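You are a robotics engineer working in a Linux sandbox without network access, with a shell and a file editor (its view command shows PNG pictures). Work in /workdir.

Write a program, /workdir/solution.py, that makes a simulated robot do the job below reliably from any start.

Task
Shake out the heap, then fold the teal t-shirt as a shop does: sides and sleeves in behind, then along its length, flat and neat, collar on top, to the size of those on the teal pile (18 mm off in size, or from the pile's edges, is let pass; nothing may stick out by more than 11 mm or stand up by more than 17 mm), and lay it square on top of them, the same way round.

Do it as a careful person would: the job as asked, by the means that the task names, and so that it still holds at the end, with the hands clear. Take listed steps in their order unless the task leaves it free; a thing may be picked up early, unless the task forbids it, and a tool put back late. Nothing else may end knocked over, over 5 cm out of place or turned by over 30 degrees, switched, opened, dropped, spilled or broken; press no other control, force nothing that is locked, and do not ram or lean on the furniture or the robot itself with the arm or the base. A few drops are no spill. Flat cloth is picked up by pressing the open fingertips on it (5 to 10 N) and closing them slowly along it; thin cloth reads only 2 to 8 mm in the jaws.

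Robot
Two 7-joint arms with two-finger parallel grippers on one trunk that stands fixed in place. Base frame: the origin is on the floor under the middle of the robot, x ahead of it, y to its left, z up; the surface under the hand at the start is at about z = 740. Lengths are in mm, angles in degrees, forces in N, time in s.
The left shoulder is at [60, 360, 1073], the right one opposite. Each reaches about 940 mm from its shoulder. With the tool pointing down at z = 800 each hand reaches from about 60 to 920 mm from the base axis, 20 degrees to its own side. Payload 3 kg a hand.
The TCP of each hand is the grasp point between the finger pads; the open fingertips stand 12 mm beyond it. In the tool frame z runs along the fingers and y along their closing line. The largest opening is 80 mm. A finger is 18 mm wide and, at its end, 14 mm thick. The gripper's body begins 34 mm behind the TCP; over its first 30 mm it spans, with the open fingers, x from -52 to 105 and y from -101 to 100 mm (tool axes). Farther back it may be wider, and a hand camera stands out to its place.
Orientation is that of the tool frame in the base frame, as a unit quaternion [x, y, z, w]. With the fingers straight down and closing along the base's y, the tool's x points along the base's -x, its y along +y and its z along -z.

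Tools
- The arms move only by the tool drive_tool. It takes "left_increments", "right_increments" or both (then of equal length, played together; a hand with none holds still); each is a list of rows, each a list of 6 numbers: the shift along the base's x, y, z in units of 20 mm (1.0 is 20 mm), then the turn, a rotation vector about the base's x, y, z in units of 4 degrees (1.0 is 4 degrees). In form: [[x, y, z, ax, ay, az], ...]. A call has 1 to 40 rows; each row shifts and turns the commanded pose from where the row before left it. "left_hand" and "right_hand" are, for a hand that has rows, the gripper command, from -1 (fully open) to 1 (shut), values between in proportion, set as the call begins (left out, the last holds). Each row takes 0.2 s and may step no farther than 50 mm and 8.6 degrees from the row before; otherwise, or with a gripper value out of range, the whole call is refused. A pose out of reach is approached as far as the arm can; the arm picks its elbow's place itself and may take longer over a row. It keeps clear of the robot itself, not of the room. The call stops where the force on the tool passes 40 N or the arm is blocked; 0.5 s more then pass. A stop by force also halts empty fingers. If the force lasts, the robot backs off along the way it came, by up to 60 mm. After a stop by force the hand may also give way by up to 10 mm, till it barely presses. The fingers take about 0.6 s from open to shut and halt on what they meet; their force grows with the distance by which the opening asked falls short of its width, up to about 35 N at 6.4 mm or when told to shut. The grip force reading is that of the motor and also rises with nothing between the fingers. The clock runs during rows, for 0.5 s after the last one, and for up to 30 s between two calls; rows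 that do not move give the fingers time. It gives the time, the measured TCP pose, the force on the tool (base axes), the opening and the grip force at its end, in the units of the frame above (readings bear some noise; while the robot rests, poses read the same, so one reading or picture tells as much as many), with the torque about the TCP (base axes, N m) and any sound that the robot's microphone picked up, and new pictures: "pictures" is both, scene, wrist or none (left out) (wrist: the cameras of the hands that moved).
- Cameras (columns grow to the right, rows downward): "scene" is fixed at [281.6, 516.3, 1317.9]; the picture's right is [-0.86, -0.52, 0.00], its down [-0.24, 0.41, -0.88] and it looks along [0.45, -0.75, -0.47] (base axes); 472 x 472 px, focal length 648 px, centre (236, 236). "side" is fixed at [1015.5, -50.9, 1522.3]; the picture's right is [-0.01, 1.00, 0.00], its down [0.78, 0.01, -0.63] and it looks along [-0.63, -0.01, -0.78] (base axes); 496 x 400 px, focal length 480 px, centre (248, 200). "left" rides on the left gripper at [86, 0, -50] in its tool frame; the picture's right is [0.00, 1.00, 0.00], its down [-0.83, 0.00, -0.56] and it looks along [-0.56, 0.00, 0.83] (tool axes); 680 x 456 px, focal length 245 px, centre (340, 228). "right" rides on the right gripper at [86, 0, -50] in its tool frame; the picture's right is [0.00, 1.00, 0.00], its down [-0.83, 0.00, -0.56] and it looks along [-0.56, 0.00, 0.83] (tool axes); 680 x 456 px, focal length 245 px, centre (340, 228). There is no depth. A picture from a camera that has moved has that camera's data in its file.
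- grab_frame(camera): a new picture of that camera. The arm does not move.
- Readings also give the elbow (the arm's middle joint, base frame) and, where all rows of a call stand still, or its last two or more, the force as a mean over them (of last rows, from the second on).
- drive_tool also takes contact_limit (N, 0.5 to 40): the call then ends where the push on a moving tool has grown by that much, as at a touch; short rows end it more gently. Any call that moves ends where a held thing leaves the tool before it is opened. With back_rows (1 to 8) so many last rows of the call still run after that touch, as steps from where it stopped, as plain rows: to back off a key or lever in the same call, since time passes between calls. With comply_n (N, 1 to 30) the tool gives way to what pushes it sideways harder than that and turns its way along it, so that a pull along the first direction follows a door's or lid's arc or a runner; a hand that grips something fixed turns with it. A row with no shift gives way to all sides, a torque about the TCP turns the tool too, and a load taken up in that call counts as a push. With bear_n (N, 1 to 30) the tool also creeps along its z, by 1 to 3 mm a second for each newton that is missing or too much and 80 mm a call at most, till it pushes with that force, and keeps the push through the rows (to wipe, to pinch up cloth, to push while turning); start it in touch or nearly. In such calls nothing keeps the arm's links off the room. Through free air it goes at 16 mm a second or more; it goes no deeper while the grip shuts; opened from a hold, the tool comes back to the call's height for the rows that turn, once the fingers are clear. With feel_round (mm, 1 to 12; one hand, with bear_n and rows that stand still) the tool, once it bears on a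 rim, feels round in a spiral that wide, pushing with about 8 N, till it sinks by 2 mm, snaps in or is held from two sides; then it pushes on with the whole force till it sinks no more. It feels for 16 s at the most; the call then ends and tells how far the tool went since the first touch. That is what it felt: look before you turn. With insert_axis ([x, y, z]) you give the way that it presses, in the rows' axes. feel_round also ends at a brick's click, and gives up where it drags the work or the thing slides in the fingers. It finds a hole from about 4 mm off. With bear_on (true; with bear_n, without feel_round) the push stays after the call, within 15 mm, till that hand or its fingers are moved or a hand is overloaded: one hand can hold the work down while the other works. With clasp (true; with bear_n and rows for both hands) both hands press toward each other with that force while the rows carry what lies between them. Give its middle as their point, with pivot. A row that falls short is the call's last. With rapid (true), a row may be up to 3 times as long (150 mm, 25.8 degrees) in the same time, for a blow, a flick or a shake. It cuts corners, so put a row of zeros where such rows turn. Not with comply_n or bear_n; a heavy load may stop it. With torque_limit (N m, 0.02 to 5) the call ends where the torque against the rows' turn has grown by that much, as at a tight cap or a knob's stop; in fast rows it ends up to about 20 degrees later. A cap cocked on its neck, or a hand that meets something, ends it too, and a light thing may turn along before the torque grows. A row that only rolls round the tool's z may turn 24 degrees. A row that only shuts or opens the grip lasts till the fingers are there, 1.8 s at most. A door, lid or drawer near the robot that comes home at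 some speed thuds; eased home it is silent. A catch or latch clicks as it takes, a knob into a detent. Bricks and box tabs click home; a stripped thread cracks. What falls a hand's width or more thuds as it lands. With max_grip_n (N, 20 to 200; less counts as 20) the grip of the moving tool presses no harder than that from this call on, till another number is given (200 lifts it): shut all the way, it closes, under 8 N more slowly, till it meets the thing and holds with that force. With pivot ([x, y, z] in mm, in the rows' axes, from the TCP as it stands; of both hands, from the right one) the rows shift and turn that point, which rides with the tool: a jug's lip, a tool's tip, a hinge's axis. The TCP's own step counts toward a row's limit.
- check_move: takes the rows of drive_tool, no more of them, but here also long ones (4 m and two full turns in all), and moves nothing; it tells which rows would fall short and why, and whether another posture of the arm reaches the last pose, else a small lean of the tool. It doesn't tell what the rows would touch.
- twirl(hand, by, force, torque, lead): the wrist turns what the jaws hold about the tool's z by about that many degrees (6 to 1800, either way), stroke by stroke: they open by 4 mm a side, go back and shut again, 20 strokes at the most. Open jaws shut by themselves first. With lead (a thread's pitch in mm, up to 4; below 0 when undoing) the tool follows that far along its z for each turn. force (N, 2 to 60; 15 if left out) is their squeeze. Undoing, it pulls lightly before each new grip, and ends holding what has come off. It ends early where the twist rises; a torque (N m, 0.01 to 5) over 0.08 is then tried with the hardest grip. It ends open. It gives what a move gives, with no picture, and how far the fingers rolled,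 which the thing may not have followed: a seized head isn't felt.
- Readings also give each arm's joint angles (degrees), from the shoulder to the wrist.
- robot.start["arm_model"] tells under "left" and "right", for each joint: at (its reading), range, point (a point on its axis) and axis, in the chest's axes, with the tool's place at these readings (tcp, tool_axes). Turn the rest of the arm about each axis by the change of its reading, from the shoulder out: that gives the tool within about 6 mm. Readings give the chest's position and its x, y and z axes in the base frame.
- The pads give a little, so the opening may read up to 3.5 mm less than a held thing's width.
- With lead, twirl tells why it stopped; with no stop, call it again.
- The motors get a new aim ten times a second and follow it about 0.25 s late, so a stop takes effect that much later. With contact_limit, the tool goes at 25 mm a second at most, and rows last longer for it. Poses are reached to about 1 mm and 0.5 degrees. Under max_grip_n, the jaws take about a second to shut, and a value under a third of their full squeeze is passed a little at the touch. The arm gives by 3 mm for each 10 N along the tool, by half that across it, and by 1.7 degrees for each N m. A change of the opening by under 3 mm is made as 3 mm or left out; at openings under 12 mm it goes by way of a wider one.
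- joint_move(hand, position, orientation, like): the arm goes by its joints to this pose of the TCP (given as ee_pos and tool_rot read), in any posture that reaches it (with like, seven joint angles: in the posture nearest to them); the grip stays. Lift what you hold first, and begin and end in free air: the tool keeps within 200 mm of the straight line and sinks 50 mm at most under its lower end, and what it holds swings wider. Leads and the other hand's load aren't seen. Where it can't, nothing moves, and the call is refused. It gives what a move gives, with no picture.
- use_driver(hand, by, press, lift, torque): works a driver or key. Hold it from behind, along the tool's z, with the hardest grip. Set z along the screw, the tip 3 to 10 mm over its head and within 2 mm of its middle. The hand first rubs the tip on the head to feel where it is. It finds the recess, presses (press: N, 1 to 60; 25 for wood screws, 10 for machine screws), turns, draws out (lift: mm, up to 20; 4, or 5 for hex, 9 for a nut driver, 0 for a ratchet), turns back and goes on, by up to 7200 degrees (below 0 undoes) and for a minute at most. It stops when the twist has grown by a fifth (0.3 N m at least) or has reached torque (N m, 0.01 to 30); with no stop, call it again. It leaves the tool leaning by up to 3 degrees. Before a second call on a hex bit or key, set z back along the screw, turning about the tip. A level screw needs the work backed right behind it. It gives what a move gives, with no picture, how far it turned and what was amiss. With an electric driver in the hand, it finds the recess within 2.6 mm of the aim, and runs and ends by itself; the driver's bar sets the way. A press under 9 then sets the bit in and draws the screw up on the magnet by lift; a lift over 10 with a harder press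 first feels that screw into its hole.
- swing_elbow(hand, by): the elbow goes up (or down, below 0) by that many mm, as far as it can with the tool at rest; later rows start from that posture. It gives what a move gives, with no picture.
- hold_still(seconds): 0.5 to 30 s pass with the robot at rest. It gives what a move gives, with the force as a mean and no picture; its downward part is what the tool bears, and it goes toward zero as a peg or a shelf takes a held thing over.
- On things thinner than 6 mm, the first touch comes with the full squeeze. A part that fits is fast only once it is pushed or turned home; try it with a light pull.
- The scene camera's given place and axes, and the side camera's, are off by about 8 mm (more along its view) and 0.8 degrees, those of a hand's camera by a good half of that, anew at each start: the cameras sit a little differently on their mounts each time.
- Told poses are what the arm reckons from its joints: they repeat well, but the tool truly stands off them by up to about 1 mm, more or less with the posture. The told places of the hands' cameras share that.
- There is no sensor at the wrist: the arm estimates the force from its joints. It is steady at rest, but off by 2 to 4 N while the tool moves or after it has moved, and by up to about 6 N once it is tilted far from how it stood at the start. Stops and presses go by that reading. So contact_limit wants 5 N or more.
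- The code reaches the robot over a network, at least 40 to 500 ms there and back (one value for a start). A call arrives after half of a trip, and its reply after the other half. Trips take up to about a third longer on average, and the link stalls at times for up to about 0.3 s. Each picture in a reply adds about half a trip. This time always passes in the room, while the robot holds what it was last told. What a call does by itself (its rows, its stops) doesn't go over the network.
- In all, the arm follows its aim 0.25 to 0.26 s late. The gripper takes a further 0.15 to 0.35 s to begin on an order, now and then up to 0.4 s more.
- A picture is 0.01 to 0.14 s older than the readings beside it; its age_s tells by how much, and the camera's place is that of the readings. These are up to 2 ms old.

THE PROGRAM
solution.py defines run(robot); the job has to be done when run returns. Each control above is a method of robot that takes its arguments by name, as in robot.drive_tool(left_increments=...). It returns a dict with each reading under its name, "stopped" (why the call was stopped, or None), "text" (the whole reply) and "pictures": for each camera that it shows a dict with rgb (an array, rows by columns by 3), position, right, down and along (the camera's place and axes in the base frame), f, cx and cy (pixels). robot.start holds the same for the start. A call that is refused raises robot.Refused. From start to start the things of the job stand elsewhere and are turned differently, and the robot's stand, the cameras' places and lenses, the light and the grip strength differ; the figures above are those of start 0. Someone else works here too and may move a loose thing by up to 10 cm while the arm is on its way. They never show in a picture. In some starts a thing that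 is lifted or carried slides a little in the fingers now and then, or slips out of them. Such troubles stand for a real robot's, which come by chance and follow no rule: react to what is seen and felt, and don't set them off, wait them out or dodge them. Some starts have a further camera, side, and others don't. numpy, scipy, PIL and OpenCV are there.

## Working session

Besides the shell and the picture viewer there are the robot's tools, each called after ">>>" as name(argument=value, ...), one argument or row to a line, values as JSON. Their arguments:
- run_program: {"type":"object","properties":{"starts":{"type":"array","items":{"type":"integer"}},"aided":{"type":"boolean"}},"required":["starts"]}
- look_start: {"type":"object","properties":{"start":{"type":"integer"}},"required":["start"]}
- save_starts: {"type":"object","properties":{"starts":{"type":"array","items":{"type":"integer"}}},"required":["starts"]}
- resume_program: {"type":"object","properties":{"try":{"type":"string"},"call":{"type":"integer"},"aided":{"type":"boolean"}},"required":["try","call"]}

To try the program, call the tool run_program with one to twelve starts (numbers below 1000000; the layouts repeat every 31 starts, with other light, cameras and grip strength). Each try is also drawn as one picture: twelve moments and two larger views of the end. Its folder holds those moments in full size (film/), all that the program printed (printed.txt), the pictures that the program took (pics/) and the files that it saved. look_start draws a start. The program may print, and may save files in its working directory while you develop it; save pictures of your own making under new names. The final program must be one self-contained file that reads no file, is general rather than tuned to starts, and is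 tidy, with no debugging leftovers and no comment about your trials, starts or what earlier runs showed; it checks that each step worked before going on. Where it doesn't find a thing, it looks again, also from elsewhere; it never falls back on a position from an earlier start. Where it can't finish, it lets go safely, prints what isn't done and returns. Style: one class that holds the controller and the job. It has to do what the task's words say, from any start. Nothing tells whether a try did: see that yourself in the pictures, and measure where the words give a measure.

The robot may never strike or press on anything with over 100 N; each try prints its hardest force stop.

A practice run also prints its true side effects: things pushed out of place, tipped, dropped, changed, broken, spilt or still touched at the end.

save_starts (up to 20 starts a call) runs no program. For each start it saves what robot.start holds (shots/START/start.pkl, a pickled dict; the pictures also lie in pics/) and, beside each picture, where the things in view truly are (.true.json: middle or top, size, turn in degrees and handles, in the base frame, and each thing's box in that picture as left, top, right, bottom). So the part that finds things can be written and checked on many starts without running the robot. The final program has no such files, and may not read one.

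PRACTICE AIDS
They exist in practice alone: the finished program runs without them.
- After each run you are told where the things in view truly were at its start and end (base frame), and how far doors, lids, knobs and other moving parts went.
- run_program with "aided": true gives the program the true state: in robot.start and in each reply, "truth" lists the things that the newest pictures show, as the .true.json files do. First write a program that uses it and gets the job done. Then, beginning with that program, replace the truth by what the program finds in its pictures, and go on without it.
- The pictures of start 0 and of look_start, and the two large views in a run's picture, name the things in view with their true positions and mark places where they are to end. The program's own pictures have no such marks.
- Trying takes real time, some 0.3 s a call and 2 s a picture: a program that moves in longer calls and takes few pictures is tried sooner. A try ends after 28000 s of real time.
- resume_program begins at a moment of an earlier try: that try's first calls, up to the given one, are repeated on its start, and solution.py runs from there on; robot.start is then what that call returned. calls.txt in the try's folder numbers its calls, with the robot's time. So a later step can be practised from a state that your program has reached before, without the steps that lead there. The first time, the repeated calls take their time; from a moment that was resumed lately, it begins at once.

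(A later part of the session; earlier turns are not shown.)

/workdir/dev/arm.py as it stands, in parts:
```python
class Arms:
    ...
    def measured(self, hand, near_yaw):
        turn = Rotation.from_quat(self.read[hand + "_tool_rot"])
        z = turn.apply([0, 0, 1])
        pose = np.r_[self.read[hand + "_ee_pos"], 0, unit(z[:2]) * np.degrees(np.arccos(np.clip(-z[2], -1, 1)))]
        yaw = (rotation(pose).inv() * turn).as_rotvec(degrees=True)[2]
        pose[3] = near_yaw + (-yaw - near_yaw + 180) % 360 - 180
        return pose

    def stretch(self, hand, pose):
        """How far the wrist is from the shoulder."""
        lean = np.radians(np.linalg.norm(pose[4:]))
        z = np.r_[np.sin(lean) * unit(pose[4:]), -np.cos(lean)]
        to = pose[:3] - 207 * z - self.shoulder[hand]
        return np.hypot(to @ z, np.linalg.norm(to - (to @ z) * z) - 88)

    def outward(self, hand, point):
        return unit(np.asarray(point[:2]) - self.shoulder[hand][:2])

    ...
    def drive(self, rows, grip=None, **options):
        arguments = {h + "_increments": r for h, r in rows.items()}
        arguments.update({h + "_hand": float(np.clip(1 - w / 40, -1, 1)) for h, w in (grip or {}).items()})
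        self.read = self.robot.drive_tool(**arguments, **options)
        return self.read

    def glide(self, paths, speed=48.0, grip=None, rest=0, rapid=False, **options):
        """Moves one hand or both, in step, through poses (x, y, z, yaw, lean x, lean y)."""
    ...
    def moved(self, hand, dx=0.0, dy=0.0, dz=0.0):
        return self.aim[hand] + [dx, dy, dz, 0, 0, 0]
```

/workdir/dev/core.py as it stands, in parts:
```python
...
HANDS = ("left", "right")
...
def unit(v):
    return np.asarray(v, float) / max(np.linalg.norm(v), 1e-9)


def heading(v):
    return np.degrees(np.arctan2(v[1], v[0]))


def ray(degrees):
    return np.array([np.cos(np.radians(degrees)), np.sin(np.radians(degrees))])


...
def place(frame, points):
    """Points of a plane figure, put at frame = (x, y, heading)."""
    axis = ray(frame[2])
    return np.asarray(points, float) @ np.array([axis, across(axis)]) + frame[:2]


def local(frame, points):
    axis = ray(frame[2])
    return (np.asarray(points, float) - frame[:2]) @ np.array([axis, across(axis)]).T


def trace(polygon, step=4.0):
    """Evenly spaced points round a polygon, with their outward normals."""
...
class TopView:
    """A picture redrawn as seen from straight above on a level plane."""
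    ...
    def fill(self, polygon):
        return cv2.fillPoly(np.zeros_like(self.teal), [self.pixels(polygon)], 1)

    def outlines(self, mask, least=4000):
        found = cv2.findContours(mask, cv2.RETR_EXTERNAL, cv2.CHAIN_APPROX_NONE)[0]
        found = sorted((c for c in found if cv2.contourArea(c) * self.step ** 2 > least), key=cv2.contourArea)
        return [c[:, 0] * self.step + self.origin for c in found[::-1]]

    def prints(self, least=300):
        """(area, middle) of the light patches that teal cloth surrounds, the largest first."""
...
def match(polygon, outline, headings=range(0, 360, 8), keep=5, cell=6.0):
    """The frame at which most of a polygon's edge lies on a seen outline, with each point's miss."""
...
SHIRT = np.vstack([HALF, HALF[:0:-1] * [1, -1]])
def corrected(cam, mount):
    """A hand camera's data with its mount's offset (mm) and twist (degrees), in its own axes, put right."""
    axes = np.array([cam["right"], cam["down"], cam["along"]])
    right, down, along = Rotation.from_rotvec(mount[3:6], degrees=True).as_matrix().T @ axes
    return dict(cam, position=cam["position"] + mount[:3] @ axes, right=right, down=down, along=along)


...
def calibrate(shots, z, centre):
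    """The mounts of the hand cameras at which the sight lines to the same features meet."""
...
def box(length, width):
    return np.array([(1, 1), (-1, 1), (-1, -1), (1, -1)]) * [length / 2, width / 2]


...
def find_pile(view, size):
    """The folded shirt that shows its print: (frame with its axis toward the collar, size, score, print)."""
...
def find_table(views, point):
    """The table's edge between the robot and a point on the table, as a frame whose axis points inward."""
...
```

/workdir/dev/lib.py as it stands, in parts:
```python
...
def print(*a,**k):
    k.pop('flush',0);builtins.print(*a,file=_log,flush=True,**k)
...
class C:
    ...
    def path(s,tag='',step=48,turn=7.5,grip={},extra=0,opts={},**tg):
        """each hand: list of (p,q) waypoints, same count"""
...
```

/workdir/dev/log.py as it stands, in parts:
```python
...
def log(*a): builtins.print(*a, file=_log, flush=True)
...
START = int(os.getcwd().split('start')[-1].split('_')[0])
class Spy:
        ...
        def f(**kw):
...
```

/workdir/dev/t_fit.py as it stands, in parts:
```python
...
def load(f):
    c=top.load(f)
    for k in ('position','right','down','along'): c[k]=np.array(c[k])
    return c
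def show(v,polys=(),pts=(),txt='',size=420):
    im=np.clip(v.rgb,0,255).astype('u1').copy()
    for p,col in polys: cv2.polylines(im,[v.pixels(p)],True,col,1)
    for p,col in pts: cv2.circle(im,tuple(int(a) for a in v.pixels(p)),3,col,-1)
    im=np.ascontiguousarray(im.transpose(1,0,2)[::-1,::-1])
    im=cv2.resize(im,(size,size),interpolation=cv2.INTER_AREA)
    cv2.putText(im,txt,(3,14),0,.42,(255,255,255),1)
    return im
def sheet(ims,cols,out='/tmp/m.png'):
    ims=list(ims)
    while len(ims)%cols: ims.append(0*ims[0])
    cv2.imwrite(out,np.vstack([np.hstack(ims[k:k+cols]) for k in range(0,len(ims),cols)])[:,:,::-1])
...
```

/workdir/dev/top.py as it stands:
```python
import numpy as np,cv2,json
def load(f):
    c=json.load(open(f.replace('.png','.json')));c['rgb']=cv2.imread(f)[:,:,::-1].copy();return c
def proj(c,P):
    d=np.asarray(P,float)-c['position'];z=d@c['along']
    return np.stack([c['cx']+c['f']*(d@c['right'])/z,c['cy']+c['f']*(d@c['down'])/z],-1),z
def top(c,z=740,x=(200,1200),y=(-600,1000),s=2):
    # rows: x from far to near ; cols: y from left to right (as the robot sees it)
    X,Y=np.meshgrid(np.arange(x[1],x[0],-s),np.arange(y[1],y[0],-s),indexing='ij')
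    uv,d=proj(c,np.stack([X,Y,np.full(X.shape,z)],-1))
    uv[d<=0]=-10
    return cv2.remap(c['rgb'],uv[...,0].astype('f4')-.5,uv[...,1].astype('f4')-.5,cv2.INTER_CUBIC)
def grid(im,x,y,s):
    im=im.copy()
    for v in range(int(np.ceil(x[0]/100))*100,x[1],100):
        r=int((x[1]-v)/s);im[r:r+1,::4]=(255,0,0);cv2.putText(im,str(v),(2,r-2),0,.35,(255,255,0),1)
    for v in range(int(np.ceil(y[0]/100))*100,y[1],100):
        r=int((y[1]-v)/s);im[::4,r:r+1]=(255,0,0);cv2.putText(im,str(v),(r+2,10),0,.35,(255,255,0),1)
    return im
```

View /tmp/m.png

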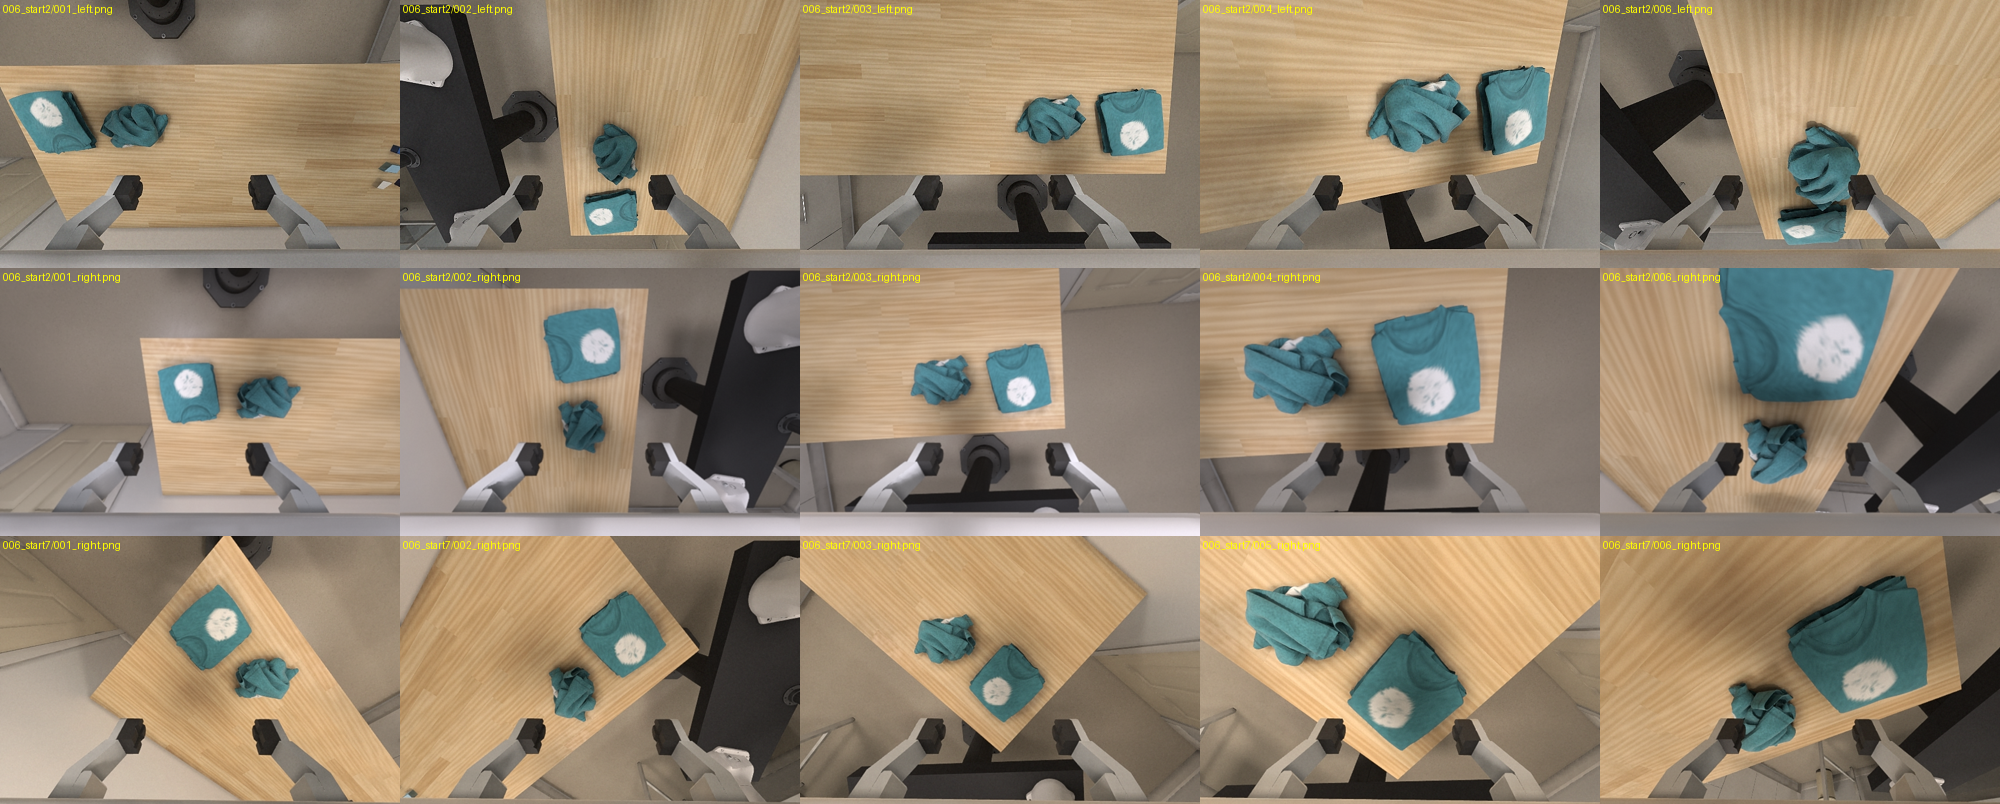

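```bash
cd /workdir; python3 - <<'E'
import sys,pickle,time; sys.path.insert(0,'/workdir/dev')
from t_fit import *
ims=[]
st=2;px,py,yaw=648,-283,9
S=pickle.load(open(f'runs/006_start{st}/shots.pkl','rb'))
shots=[(h,s['pictures'][h]) for s in S[1:] for h in HANDS]
m=calibrate(shots[:8],740,(650,-50))
cams=[corrected(c,m[h]) for h,c in shots]
for k in (7,3,6):
    v=TopView(cams[k],772,(px,py),170,.5); print(cams[k]['position'])
    ims.append(show(v,[(place(np.array([px,py,yaw]),box(244,215)),(255,255,0)),(place(np.array([660,-271,7]),box(244,215)),(255,0,0))],size=600))
sheet(ims,3)
A=np.zeros((3,3));b=np.zeros(3)
for c in cams:
    p=TopView(c,780,(px,py),200,1).prints(6000)
    if p:
        d=unit(np.r_[p[0][1],780]-c['position']);M=np.eye(3)-np.outer(d,d);A+=M;b+=M@c['position']
print(np.linalg.solve(A,b))
E
```

```text
[ 664.00063241 -232.60870093 1087.01169013]
[ 596.47769489 -272.52289182 1260.89418861]
[ 702.13791329  144.38728377 1083.17990438]
[ 604.51877349 -284.75233351  776.94597012]
```

View /tmp/m.png

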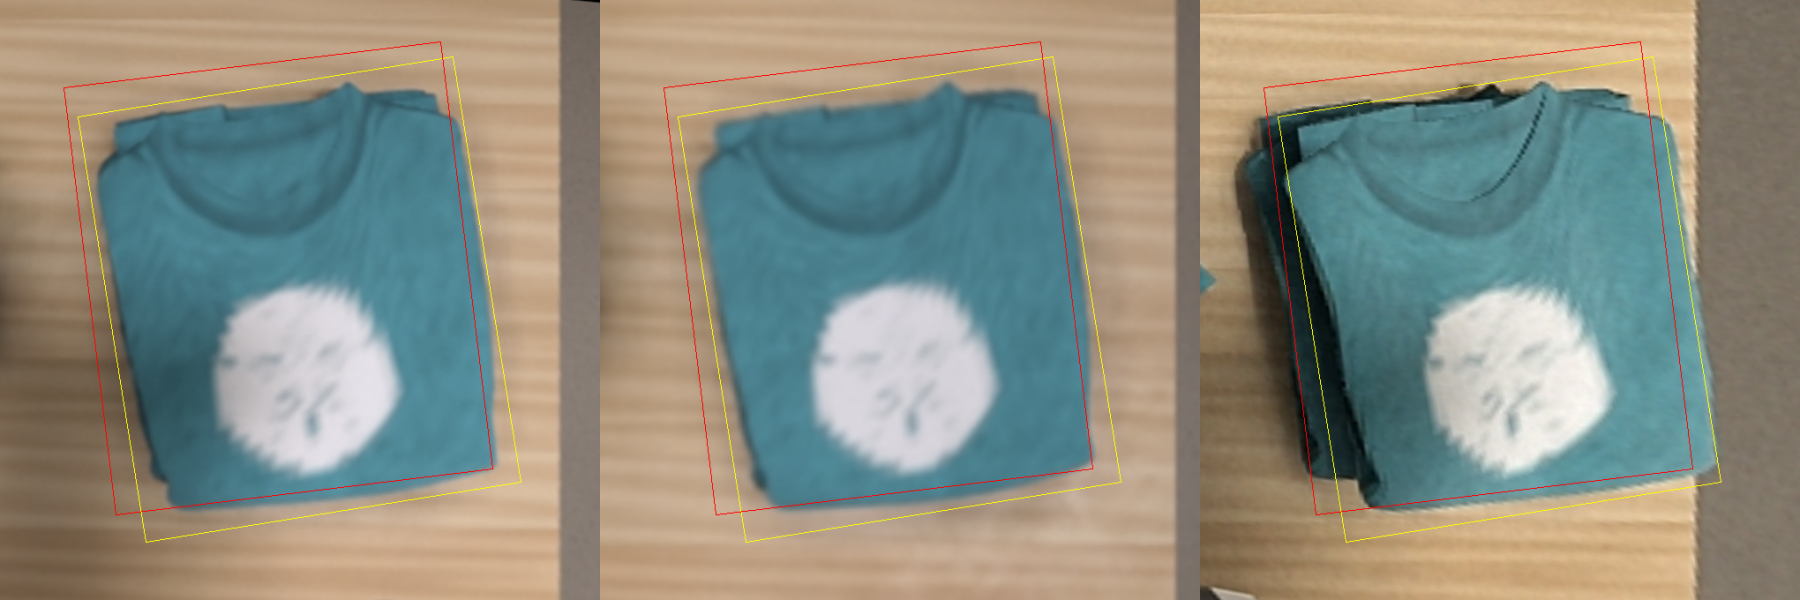

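>>> look_start(
  start=16,
)

```text
time_s: 0.0
left_ee_pos: [507.8, 275.4, 1003.2]
left_tool_rot: [-0.001, 1.0, 0.0, 0.0]
left_contact_force: [0.0, 0.0, 0.0]
left_moment: [0.0, 0.0, 0.0]
left_width: 80.0
left_grasp_force: 0.0
left_joint angles: [5.3, -10.6, 5.4, 141.4, 1.3, 49.2, 9.8]
left_elbow: [82.0, 350.0, 1399.1]
right_ee_pos: [496.1, -219.2, 1007.4]
right_tool_rot: [0.0, 1.0, 0.0, 0.0]
right_contact_force: [0.0, 0.0, 0.0]
right_moment: [0.0, 0.0, 0.0]
right_width: 80.0
right_grasp_force: 0.0
right_joint angles: [12.5, -10.6, 5.3, 140.6, 1.3, 49.9, 16.9]
right_elbow: [81.1, -348.1, 1399.1]
chest position: [0.1, -0.0, 1073.0]
chest axes: [[1.0, 0.0, 0.0], [0.0, 1.0, 0.0], [0.0, 0.0, 1.0]]
pictures: runs/007_start16/pics/000_scene.png, runs/007_start16/pics/000_right.png, runs/007_start16/pics/000_left.png, runs/007_start16/pics/000_side.png
```

```bash
cd /workdir; cat > dev/job.py <<'E'

    # ---- hands on cloth ----

    def grip_pose(self, hand, point, closing, slack=0):
        """A pose with both fingertips level at a point, closing along a heading; None if out of reach."""
        azimuth = heading(self.outward(hand, point))
        side = 1 if hand == "right" else -1
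        for off in sorted(np.arange(-slack, slack + 1, 5), key=abs):
            first = (side * (closing + off - 90 - azimuth) - 22) % 180 + 22
            yaw = azimuth + side * first
            camera = ray(yaw + 180)
            out = camera @ self.outward(hand, point)
            for lean in range(0, 33 if out > 0 else 16):
                way = np.sign(out) * camera
                sin, cos = np.sin(np.radians(lean)), np.cos(np.radians(lean))
                pose = np.r_[np.asarray(point) - 12 * sin * way, self.table_z + 12 * cos + 6 * sin, yaw, lean * way]
                if self.stretch(hand, pose) < 710:
                    return pose
                if lean > 6 + 30 * abs(out):
                    break
        return None

    def pinch(self, poses, opening=70, thick=3.0, force=7):
        up = np.array([0, 0, 1, 0, 0, 0])
        paths = {h: [np.r_[self.aim[h][:2], max(self.aim[h][2], p[2] + 110), self.aim[h][3:]], p + 90 * up] for h, p in poses.items()}
        if all(self.aim[h][2] >= p[2] + 110 for h, p in poses.items()):
            paths = {h: p[1:] for h, p in paths.items()}
        self.glide(paths, grip={h: opening for h in poses}, rapid=True, speed=90)
        self.glide({h: [p + (thick + 12) * up, p + thick * up] for h, p in poses.items()}, speed=(40, 12))
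        self.drive({h: [[0] * 6] for h in poses}, {h: 0 for h in poses}, bear_n=force)
        for h in poses:
            self.aim[h] = self.measured(h, self.aim[h][3])
            if not self.read["stopped"]:
                self.aim[h][2] -= 0.3 * force
        return self.holding(*poses)

    def holding(self, *hands):
        return all(self.read[h + "_width"] > 0.9 for h in hands)

    def let_go(self, hands, opening=50, rise=90):
        self.drive({h: [[0] * 6] for h in hands}, {h: opening for h in hands})
        self.glide({h: self.moved(h, dz=rise) for h in hands}, speed=45)

    def shake(self, hands, times=2):
        self.glide({h: [self.moved(h, dz=-90), self.aim[h]] * times for h in hands}, speed=95, rapid=True)

    # ---- looking ----

    def camera(self, hand):
        return corrected(self.read["pictures"][hand], self.mount[hand])

    def park(self, hand):
        side = 1 if hand == "left" else -1
        return np.array([470, side * 400, 1020, -side * 130, 0, 0], float)

    def overhead(self, hand, point, height):
        """The pose that puts a hand's camera above a point, looking down."""
        azimuth = heading(self.outward(hand, point))
        yaw = np.clip(-180, azimuth - 200, azimuth - 150) if hand == "left" else np.clip(180, azimuth + 150, azimuth + 200)
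        way = ray(yaw + 180)
        return np.r_[np.asarray(point) - 75 * way, self.table_z + height - 88, yaw, 34 * way]

    def look(self, hand, point, height=480, z=4, park=True):
        paths = {hand: self.overhead(hand, point, height)}
        other = HANDS[hand == "left"]
        if park:
            paths[other] = self.park(other)
        self.glide(paths, rapid=True, speed=100, rest=1, pictures="wrist", grip={h: 80 for h in paths})
        self.view = TopView(self.camera(hand), self.table_z + z, point)
        return self.view

    def shirt_outline(self, view):
        """The outline of the teal cloth that is not the pile."""
        corners = place(self.pile, box(*(self.pile_size + 36)))
        eye = view.cam["position"]
        shadow = [eye[:2] + (corners - eye[:2]) * (eye[2] - view.z) / (eye[2] - z) for z in (self.table_z, self.pile_z)]
        hull = cv2.convexHull(np.vstack(shadow).astype("f4"))[:, 0]
        found = view.outlines(view.teal & (1 - view.fill(hull)), 9000)
        return found[0] if found else None

    def survey(self):
        shots = []
        for left, right in (([560, 250, 1200, 0, -12, 0], [540, -250, 1200, 0, -12, 0]),
                            ([600, 200, 1180, -90, 0, 15], [600, -200, 1180, 90, 0, -15]),
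                            ([640, 130, 1000, -180, 20, -15], [600, -220, 1000, 175, 20, 0]),
                            ([600, 200, 1200, -180, 30, 0], [560, -220, 1200, 175, 30, 0])):
            self.glide({"left": left, "right": right}, rapid=True, speed=100, rest=1, pictures="wrist")
            shots += [(h, self.read["pictures"][h]) for h in HANDS]
        self.mount = calibrate(shots, self.table_z, (650, -50))
        cams = [corrected(cam, self.mount[h]) for h, cam in shots]
        self.pile_z = self.table_z + 38
        self.pile, self.pile_size, _, _ = find_pile(TopView(cams[-1], self.pile_z - 8, (650, -200)), (225, 200))
        heap = self.shirt_outline(TopView(cams[-2], self.table_z + 10, (650, 0)))
        self.edge = find_table([TopView(c, self.table_z, (600, 50), 600, 4) for c in cams[:4] + cams[6:]], heap.mean(0))
        return heap.mean(0)

    # ---- opening the shirt ----

    def tips(self, outline, reach=45):
        """(bluntness, point, outward direction) of an outline's corners, the sharpest first."""
        points, _ = trace(outline, 3.0)
        k = int(reach / 3)
        hull = set(cv2.convexHull(points.astype("f4"), returnPoints=False)[:, 0])
        found = []
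        for i in hull:
            a, b = unit(points[i - k] - points[i]), unit(points[(i + k) % len(points)] - points[i])
            found.append((np.degrees(np.arccos(np.clip(a @ b, -1, 1))), points[i], -unit(a + b)))
        kept = []
        for tip in sorted(found, key=lambda t: t[0]):
            if all(np.linalg.norm(tip[1] - t[1]) > 40 for t in kept):
                kept.append(tip)
        return kept

    def at(self, depth, side, z=None):
        """A place given by its depth from the table's edge and its way along that edge."""
        p = place(self.edge, (depth, side))
        return p if z is None else np.r_[p, self.table_z + z]

    def plan(self):
        near = self.edge[:2] @ ray(self.edge[2])
        self.hem_side = max(local(self.edge, place(self.pile, box(*self.pile_size)))[:, 1].max() + 70, -110)
        self.depth = max(200, 600 - near)
        self.far = 850 - near
        self.work = np.r_[self.at(self.depth, self.hem_side + 478), self.edge[2] - 90]

    def diagonal(self, middle):
        outline = self.shirt_outline(self.look("left", middle, 330, z=10))
        for _, tip, way in self.tips(outline):
            pose = self.grip_pose("left", tip - 22 * way, heading(way) + 90, 30)
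            if pose is not None:
                break
        self.pinch({"left": pose}, 80)
        yaw = self.aim["left"][3]
        line = max(self.depth - 50, 130)
        start = max(self.hem_side + 110, 30)
        self.glide({"left": [self.moved("left", dz=150), np.r_[self.at(line, start + 50, 560), yaw, 0, 0]]}, rapid=True, speed=70)
        self.shake(["left"], 1)
        self.glide({"left": [np.r_[self.at(line, start, 490), yaw, 0, 0], np.r_[self.at(line, start + 490, 60), yaw, 0, 0]]})
        outline = self.shirt_outline(self.look("right", self.at(line, start + 70), 330, park=False))
        held = self.aim["left"][:2]
        tip = outline[np.argmax(np.linalg.norm(outline - held, axis=1))]
        way = unit(tip - outline[np.linalg.norm(outline - tip, axis=1) < 45].mean(0))
        self.pinch({"right": self.grip_pose("right", tip - 18 * way, heading(way) + 90, 45)}, 64)
        span = min(np.linalg.norm(self.aim["left"][:2] - self.aim["right"][:2]) + 55, 490)
        sides = {"right": self.hem_side + 10, "left": self.hem_side + 10 + span}
        end = max(self.depth - 150, 50)

        def pose(h, depth, z, slack=0):
            return np.r_[self.at(depth, sides[h] - (slack if h == "left" else 0), z), self.aim[h][3], 0, 0]

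        self.glide({h: [self.moved(h, dz=90), pose(h, line + 50, 440)] for h in HANDS}, rapid=True, speed=60)
        self.shake(HANDS)
        self.glide({h: [pose(h, min(end + 370, self.far), 350), pose(h, end + 30, 40), pose(h, end, 22, 15)] for h in HANDS})
        self.let_go(HANDS, 70)

    def see_shirt(self):
        view = self.look("left", place(self.work, (240, 0)), 520)
        self.outline = self.shirt_outline(view)
        self.frame, self.miss = match(SHIRT, self.outline)
        self.face_up = any(cv2.pointPolygonTest(self.outline.astype("f4"), tuple(p), False) > 0 for _, p in view.prints())
        return np.mean(self.miss < 10)

    def corner(self, point, way, within=60):
        """The seen corner near a point of the pattern that juts out most in a direction of the pattern."""
        p, w = place(self.frame, point), place(np.r_[0, 0, self.frame[2]], unit(way))
        near = self.outline[np.linalg.norm(self.outline - p, axis=1) < within]
        return (near[np.argmax(near @ w)], w) if len(near) else (None, w)

    def spread(self, s):
        cuff, cuff_way = self.corner((119, s * 266), (-0.4, s))
        hem, hem_way = self.corner((478, s * 170), (1, s * 0.8), 80)
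        closing = self.frame[2] + 90
        self.pinch({"left": self.grip_pose("left", cuff - 20 * cuff_way, closing, 90),
                    "right": self.grip_pose("right", hem - 22 * hem_way, closing, 90)}, 64)
        turn = (self.work[2] - self.frame[2] + 180) % 360 - 180
        yaws = {h: self.usable(h, self.aim[h][3] + turn) for h in HANDS}
        held = {"left": (126, -248), "right": (462, -156)}
        reach = self.far - self.depth

        def hanging(h, v):
            return np.r_[place(self.work, (held[h][0], v)), self.table_z + 290 - held[h][1], yaws[h], 0, 0]

        self.glide({h: [self.moved(h, dz=100), hanging(h, 50)] for h in HANDS}, rapid=True, speed=60)
        self.shake(HANDS)
        self.glide({h: [hanging(h, min(reach, 300)), np.r_[place(self.work, held[h]), self.table_z + 20, yaws[h], 0, 0]] for h in HANDS}, speed=(48, 45))
        self.let_go(HANDS, 60)

    def usable(self, hand, yaw):
        return np.clip(yaw, -200, 60) if hand == "left" else np.clip(yaw, -60, 200)

    # ---- folding ----

    MODE = 0
    OPEN = 48
    ARC = 0.8

    def fold_side(self, s, crease):
        spots = {"left": (162, s * 228), "right": (460, s * 158)}
        closing = {h: self.frame[2] + (90, 0, 90)[self.MODE] for h in HANDS}
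        if self.MODE == 2:
            closing = {"left": self.frame[2] + s * 60, "right": self.frame[2] - s * 45}
        if self.MODE == 1:
            spots = {"left": (166, s * 220), "right": (468, s * 154)}
        poses = {h: self.grip_pose(h, place(self.frame, spots[h]), closing[h], 90) for h in HANDS}
        self.pinch(poses, self.OPEN)
        paths = {}
        for h, (u, v) in spots.items():
            r = v - s * crease
            paths[h] = []
            for a in np.radians([20, 45, 70, 95, 120, 145, 165, 180]):
                p = place(self.frame, (u, s * crease + r * np.cos(a)))
                paths[h].append(np.r_[p, self.table_z + 12 + self.ARC * abs(r) * np.sin(a) + 12 * a / np.pi, poses[h][3], 0, 0])
        self.glide(paths, speed=35)
        self.let_go(HANDS, 36, 70)
E
cat > dev/exp.py <<'E'
def snap(a, name, polys=(), pts=()):
    v = a.view; im = np.clip(v.rgb, 0, 255).astype('u1').copy()
    pickle.dump((v.cam, v.z, v.origin + 520, list(polys), list(pts)), open(f'snap_{name}.pkl', 'wb'))
def run(robot):
    a = Arms(Spy(robot)); k = START // 31
    a.MODE = k % 3; a.OPEN = (48, 70)[(START % 31) in (3, 8)]
    m = a.survey(); a.plan(); log('pile', a.pile, a.pile_size, 'edge', a.edge, 'work', a.work)
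    a.diagonal(m)
    q = a.see_shirt(); log('fit', q, a.frame, a.face_up); snap(a, '1', [place(a.frame, SHIRT)])
    if q < 0.3: return
    pts = trace(SHIRT)[0]
    s = 1 if np.sum(a.miss[pts[:, 1] > 100] < 12) > np.sum(a.miss[pts[:, 1] < -100] < 12) else -1
    a.spread(s)
    q = a.see_shirt(); log('fit', q, a.frame, a.face_up); snap(a, '2', [place(a.frame, SHIRT)])
    if q < 0.45: return
    a.fold_side(-1, 104)
    a.look('left', place(a.frame, (240, 0)), 450); snap(a, '3', [place(a.frame, SHIRT), place(a.frame, [(0, -104), (478, -104)])])
    a.fold_side(1, 104)
    a.look('left', place(a.frame, (240, 0)), 450); snap(a, '4', [place(a.frame, box(478, 208) + [239, 0])])
E
cat > dev/build.sh <<'E'
cd /workdir; cat dev/core.py dev/arm.py dev/job.py dev/log.py dev/exp.py > solution.py
E
cat > dev/snaps.py <<'E'
import sys,pickle,os; sys.path.insert(0,'/workdir/dev')
from t_fit import *
run,names,cols,size=sys.argv[1],sys.argv[2].split(','),int(sys.argv[3]),int(sys.argv[4])
half=float(sys.argv[5]) if len(sys.argv)>5 else 320
only=sys.argv[6].split(',') if len(sys.argv)>6 else None
ims=[]
for d in sorted(glob.glob(f'/workdir/runs/{run}_*'),key=lambda d:int(d.split('start')[-1].split('_')[0])):
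    st=d.split('start')[-1]
    if only and st not in only: continue
    for n in (names if names!=['all'] else [f.split('snap_')[-1][:-4] for f in sorted(glob.glob(d+'/snap_*.pkl'))]):
        fs=sorted(glob.glob(f'{d}/snap_{n}.pkl'))
        if not fs: ims.append(np.zeros((size,size,3),'u1'));continue
        cam,z,c,polys,pts=pickle.load(open(fs[-1],'rb'))
        v=TopView(cam,z,c,half,2*half/size)
        ims.append(show(v,[(p,col) for p,col in zip(polys,[(255,0,0),(255,255,0),(255,0,255),(0,0,255)]*3)],[(p,(255,0,255)) for p in pts],f'{st} {fs[-1].split("snap_")[-1][:-4]}',size))
sheet(ims,cols)
E
sh dev/build.sh; python3 -c "import ast;ast.parse(open('solution.py').read())"
```

```text
(no output)
```

>>> run_program(
  starts=[1,32,63,3,34,65,4,35,66,8,39,70],
  aided=true,
)

```text
start 1: the program ran to its end; ended at 105 s after 44 calls; force stops 2, the hardest at 40 N; side effects: none; picture: runs/008_start1/film.png
truly, at the start (base frame, mm): teal t-shirt middle [431.0, -31.0, 770.0], its own corners (two of the hem, then the upper outer ends) [[354.0, -8.0, 742.0], [419.0, -59.0, 745.0], [416.0, -116.0, 741.0], [379.0, 60.0, 741.0]], the middle of its top edge [529.0, -60.0, 749.0], 18% lying open; folded teal t-shirt middle [476.0, -321.0, 771.0], turned -90.0 degrees; folded teal t-shirt middle [485.0, -317.0, 750.0], turned -92.0 degrees
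truly, at the end (base frame, mm): teal t-shirt middle [582.0, 110.0, 749.0], its own corners (two of the hem, then the upper outer ends) [[614.0, -125.0, 750.0], [425.0, -105.0, 757.0], [596.0, 217.0, 760.0], [597.0, 161.0, 777.0]], the middle of its top edge [591.0, 323.0, 742.0], 52% lying open; folded teal t-shirt middle [476.0, -321.0, 771.0], turned -90.0 degrees; folded teal t-shirt middle [485.0, -317.0, 750.0], turned -92.0 degrees

start 32: the program ran to its end; ended at 121 s after 44 calls; force stops 2, the hardest at 40 N; side effects: none; picture: runs/008_start32/film.png
truly, at the start (base frame, mm): teal t-shirt middle [431.0, -31.0, 770.0], its own corners (two of the hem, then the upper outer ends) [[354.0, -8.0, 742.0], [419.0, -59.0, 745.0], [416.0, -116.0, 741.0], [379.0, 60.0, 741.0]], the middle of its top edge [529.0, -59.0, 749.0], 18% lying open; folded teal t-shirt middle [476.0, -321.0, 771.0], turned -90.0 degrees; folded teal t-shirt middle [485.0, -317.0, 750.0], turned -92.0 degrees
truly, at the end (base frame, mm): teal t-shirt middle [566.0, 98.0, 752.0], its own corners (two of the hem, then the upper outer ends) [[590.0, -137.0, 750.0], [457.0, -88.0, 752.0], [547.0, 145.0, 757.0], [604.0, 119.0, 780.0]], the middle of its top edge [601.0, 310.0, 742.0], 41% lying open; folded teal t-shirt middle [476.0, -321.0, 771.0], turned -90.0 degrees; folded teal t-shirt middle [485.0, -317.0, 750.0], turned -92.0 degrees

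start 63: the program ran to its end; ended at 80 s after 30 calls; force stops 1, the hardest at 40 N; side effects: none; picture: runs/008_start63/film.png
truly, at the start (base frame, mm): teal t-shirt middle [431.0, -31.0, 770.0], its own corners (two of the hem, then the upper outer ends) [[354.0, -8.0, 742.0], [419.0, -59.0, 745.0], [416.0, -116.0, 741.0], [379.0, 60.0, 741.0]], the middle of its top edge [529.0, -60.0, 749.0], 18% lying open; folded teal t-shirt middle [476.0, -321.0, 771.0], turned -90.0 degrees; folded teal t-shirt middle [485.0, -317.0, 750.0], turned -92.0 degrees
truly, at the end (base frame, mm): teal t-shirt middle [559.0, 95.0, 748.0], its own corners (two of the hem, then the upper outer ends) [[726.0, -125.0, 743.0], [465.0, -57.0, 764.0], [361.0, 248.0, 758.0], [783.0, 134.0, 748.0]], the middle of its top edge [597.0, 259.0, 742.0], 72% lying open; folded teal t-shirt middle [476.0, -321.0, 771.0], turned -90.0 degrees; folded teal t-shirt middle [485.0, -317.0, 750.0], turned -92.0 degrees

start 3: the program ran to its end; ended at 114 s after 44 calls; force stops 0; side effects: none; picture: runs/008_start3/film.png
truly, at the start (base frame, mm): teal t-shirt middle [511.0, 6.0, 770.0], its own corners (two of the hem, then the upper outer ends) [[448.0, 56.0, 742.0], [489.0, -15.0, 745.0], [465.0, -67.0, 741.0], [496.0, 110.0, 741.0]], the middle of its top edge [592.0, -56.0, 749.0], 18% lying open; folded teal t-shirt middle [576.0, -276.0, 771.0], turned -83.0 degrees; folded teal t-shirt middle [588.0, -266.0, 750.0], turned -86.0 degrees
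truly, at the end (base frame, mm): teal t-shirt middle [596.0, 114.0, 750.0], its own corners (two of the hem, then the upper outer ends) [[622.0, -125.0, 760.0], [568.0, -105.0, 752.0], [605.0, 233.0, 757.0], [581.0, 216.0, 769.0]], the middle of its top edge [597.0, 317.0, 742.0], 44% lying open; folded teal t-shirt middle [576.0, -276.0, 771.0], turned -83.0 degrees; folded teal t-shirt middle [588.0, -266.0, 750.0], turned -86.0 degrees

start 34: the program ran to its end; ended at 128 s after 44 calls; force stops 1, the hardest at 40 N; side effects: none; picture: runs/008_start34/film.png
truly, at the start (base frame, mm): teal t-shirt middle [511.0, 6.0, 770.0], its own corners (two of the hem, then the upper outer ends) [[448.0, 56.0, 742.0], [489.0, -15.0, 745.0], [465.0, -67.0, 741.0], [496.0, 110.0, 741.0]], the middle of its top edge [592.0, -56.0, 749.0], 18% lying open; folded teal t-shirt middle [576.0, -276.0, 771.0], turned -83.0 degrees; folded teal t-shirt middle [588.0, -266.0, 750.0], turned -86.0 degrees
truly, at the end (base frame, mm): teal t-shirt middle [574.0, 130.0, 752.0], its own corners (two of the hem, then the upper outer ends) [[619.0, -117.0, 752.0], [408.0, -47.0, 761.0], [579.0, 230.0, 762.0], [601.0, 179.0, 780.0]], the middle of its top edge [594.0, 343.0, 742.0], 42% lying open; folded teal t-shirt middle [576.0, -276.0, 771.0], turned -83.0 degrees; folded teal t-shirt middle [588.0, -266.0, 750.0], turned -86.0 degrees

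start 65: the program ran to its end; ended at 49 s after 21 calls; force stops 0; side effects: none; picture: runs/008_start65/film.png
truly, at the start (base frame, mm): teal t-shirt middle [511.0, 6.0, 770.0], its own corners (two of the hem, then the upper outer ends) [[448.0, 56.0, 742.0], [489.0, -16.0, 745.0], [465.0, -67.0, 741.0], [496.0, 110.0, 741.0]], the middle of its top edge [591.0, -56.0, 749.0], 18% lying open; folded teal t-shirt middle [575.0, -276.0, 771.0], turned -83.0 degrees; folded teal t-shirt middle [588.0, -267.0, 750.0], turned -86.0 degrees
truly, at the end (base frame, mm): teal t-shirt middle [482.0, 111.0, 751.0], its own corners (two of the hem, then the upper outer ends) [[651.0, 174.0, 742.0], [484.0, -72.0, 742.0], [469.0, -98.0, 750.0], [473.0, 344.0, 749.0]], the middle of its top edge [596.0, 115.0, 747.0], 42% lying open; folded teal t-shirt middle [575.0, -276.0, 771.0], turned -83.0 degrees; folded teal t-shirt middle [588.0, -267.0, 750.0], turned -86.0 degrees

start 4: the program ran to its end; ended at 108 s after 44 calls; force stops 1, the hardest at 40 N; side effects: none; picture: runs/008_start4/film.png
truly, at the start (base frame, mm): teal t-shirt middle [600.0, 162.0, 770.0], its own corners (two of the hem, then the upper outer ends) [[521.0, 149.0, 742.0], [601.0, 131.0, 745.0], [623.0, 79.0, 741.0], [513.0, 221.0, 741.0]], the middle of its top edge [700.0, 179.0, 749.0], 18% lying open; folded teal t-shirt middle [524.0, -158.0, 771.0], turned -89.0 degrees; folded teal t-shirt middle [532.0, -153.0, 750.0], turned -91.0 degrees
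truly, at the end (base frame, mm): teal t-shirt middle [574.0, 241.0, 749.0], its own corners (two of the hem, then the upper outer ends) [[609.0, -2.0, 753.0], [408.0, 30.0, 744.0], [659.0, 316.0, 757.0], [567.0, 360.0, 756.0]], the middle of its top edge [576.0, 458.0, 742.0], 53% lying open; folded teal t-shirt middle [524.0, -158.0, 771.0], turned -89.0 degrees; folded teal t-shirt middle [532.0, -153.0, 750.0], turned -91.0 degrees

start 35: the program ran to its end; ended at 110 s after 44 calls; force stops 2, the hardest at 40 N; side effects: none; picture: runs/008_start35/film.png
truly, at the start (base frame, mm): teal t-shirt middle [600.0, 162.0, 770.0], its own corners (two of the hem, then the upper outer ends) [[521.0, 149.0, 742.0], [601.0, 131.0, 745.0], [623.0, 79.0, 741.0], [513.0, 221.0, 741.0]], the middle of its top edge [700.0, 179.0, 749.0], 18% lying open; folded teal t-shirt middle [524.0, -158.0, 771.0], turned -89.0 degrees; folded teal t-shirt middle [532.0, -153.0, 750.0], turned -91.0 degrees
truly, at the end (base frame, mm): teal t-shirt middle [572.0, 227.0, 752.0], its own corners (two of the hem, then the upper outer ends) [[604.0, -14.0, 754.0], [456.0, 32.0, 745.0], [551.0, 285.0, 754.0], [613.0, 303.0, 781.0]], the middle of its top edge [598.0, 441.0, 742.0], 41% lying open; folded teal t-shirt middle [522.0, -160.0, 771.0], turned -89.0 degrees; folded teal t-shirt middle [532.0, -155.0, 750.0], turned -92.0 degrees

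start 66: the program ran to its end; ended at 97 s after 44 calls; force stops 2, the hardest at 40 N; side effects: none; picture: runs/008_start66/film.png
truly, at the start (base frame, mm): teal t-shirt middle [600.0, 162.0, 770.0], its own corners (two of the hem, then the upper outer ends) [[521.0, 150.0, 742.0], [601.0, 131.0, 745.0], [623.0, 79.0, 741.0], [513.0, 221.0, 741.0]], the middle of its top edge [700.0, 180.0, 749.0], 18% lying open; folded teal t-shirt middle [524.0, -157.0, 771.0], turned -89.0 degrees; folded teal t-shirt middle [532.0, -153.0, 750.0], turned -91.0 degrees
truly, at the end (base frame, mm): teal t-shirt middle [581.0, 221.0, 750.0], its own corners (two of the hem, then the upper outer ends) [[598.0, -5.0, 750.0], [411.0, 27.0, 753.0], [605.0, 334.0, 751.0], [596.0, 289.0, 806.0]], the middle of its top edge [609.0, 437.0, 742.0], 47% lying open; folded teal t-shirt middle [524.0, -157.0, 771.0], turned -89.0 degrees; folded teal t-shirt middle [532.0, -153.0, 750.0], turned -91.0 degrees

start 8: the program ran to its end; ended at 51 s after 21 calls; force stops 0; side effects: none; picture: runs/008_start8/film.png
truly, at the start (base frame, mm): teal t-shirt middle [498.0, -17.0, 770.0], its own corners (two of the hem, then the upper outer ends) [[428.0, 25.0, 742.0], [479.0, -41.0, 745.0], [462.0, -95.0, 741.0], [469.0, 84.0, 741.0]], the middle of its top edge [586.0, -68.0, 749.0], 18% lying open; folded teal t-shirt middle [545.0, -282.0, 771.0], turned -83.0 degrees; folded teal t-shirt middle [557.0, -272.0, 750.0], turned -86.0 degrees
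truly, at the end (base frame, mm): teal t-shirt middle [834.0, 5.0, 758.0], its own corners (two of the hem, then the upper outer ends) [[817.0, 217.0, 749.0], [835.0, -20.0, 741.0], [827.0, -238.0, 745.0], [835.0, 193.0, 751.0]], the middle of its top edge [857.0, -69.0, 741.0], 26% lying open; folded teal t-shirt middle [545.0, -282.0, 771.0], turned -83.0 degrees; folded teal t-shirt middle [557.0, -272.0, 750.0], turned -86.0 degrees

start 39: the program ran to its end; ended at 53 s after 21 calls; force stops 0; side effects: none; picture: runs/008_start39/film.png
truly, at the start (base frame, mm): teal t-shirt middle [498.0, -16.0, 770.0], its own corners (two of the hem, then the upper outer ends) [[428.0, 25.0, 742.0], [479.0, -41.0, 745.0], [462.0, -95.0, 741.0], [469.0, 85.0, 741.0]], the middle of its top edge [586.0, -67.0, 749.0], 18% lying open; folded teal t-shirt middle [545.0, -282.0, 771.0], turned -83.0 degrees; folded teal t-shirt middle [557.0, -272.0, 750.0], turned -86.0 degrees
truly, at the end (base frame, mm): teal t-shirt middle [819.0, 105.0, 763.0], its own corners (two of the hem, then the upper outer ends) [[798.0, 56.0, 749.0], [824.0, -172.0, 744.0], [837.0, 13.0, 741.0], [835.0, 349.0, 774.0]], the middle of its top edge [794.0, 220.0, 748.0], 23% lying open; folded teal t-shirt middle [545.0, -282.0, 771.0], turned -83.0 degrees; folded teal t-shirt middle [557.0, -272.0, 750.0], turned -86.0 degrees

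start 70: the program ran to its end; ended at 49 s after 21 calls; force stops 1, the hardest at 40 N; side effects: none; picture: runs/008_start70/film.png
truly, at the start (base frame, mm): teal t-shirt middle [498.0, -16.0, 770.0], its own corners (two of the hem, then the upper outer ends) [[428.0, 25.0, 742.0], [479.0, -41.0, 745.0], [462.0, -95.0, 741.0], [469.0, 85.0, 741.0]], the middle of its top edge [586.0, -67.0, 749.0], 18% lying open; folded teal t-shirt middle [545.0, -282.0, 771.0], turned -83.0 degrees; folded teal t-shirt middle [557.0, -272.0, 750.0], turned -86.0 degrees
truly, at the end (base frame, mm): teal t-shirt middle [812.0, 63.0, 760.0], its own corners (two of the hem, then the upper outer ends) [[763.0, 65.0, 741.0], [833.0, -190.0, 742.0], [832.0, 6.0, 741.0], [784.0, 232.0, 769.0]], the middle of its top edge [790.0, 214.0, 744.0], 27% lying open; folded teal t-shirt middle [545.0, -282.0, 771.0], turned -83.0 degrees; folded teal t-shirt middle [557.0, -272.0, 750.0], turned -86.0 degrees
```

```bash
cd /workdir; ls runs | tail -3; python3 dev/snaps.py 008 1,2,3,4 8 250; grep -h "!" runs/008*/log.txt | cut -c1-150 | sort | uniq -c
```

```text
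008_start66
008_start70
008_start8
      1      ! left hand out of reach, approached as far as the arm can: row 1 (row 1: joint 7 at its end (1 is at the shoulder); short by 28.0 mm and 1.0 deg
      2      ! left hand out of reach, approached as far as the arm can: row 1 (row 1: joint 7 at its end (1 is at the shoulder); short by 37.0 mm and 1.0 deg
      1      ! left hand out of reach, approached as far as the arm can: row 5 (row 5: joint 7 at its end (1 is at the shoulder); short by 12.0 mm and 0.0 deg
      1      ! left hand out of reach, approached as far as the arm can: row 5 (row 5: joint 7 at its end (1 is at the shoulder); short by 27.0 mm and 0.0 deg
      1      ! left hand out of reach, approached as far as the arm can: row 5 (row 5: joint 7 at its end (1 is at the shoulder); short by 30.0 mm and 0.0 deg
      4      ! stopped in row 1 (left hand): the force on the tool passed its limit at 40 N (the readings are from after the stop); the commanded pose is now 
      8      ! stopped in row 1 (right hand): the force on the tool passed its limit at 40 N (the readings are from after the stop); the commanded pose is now
```

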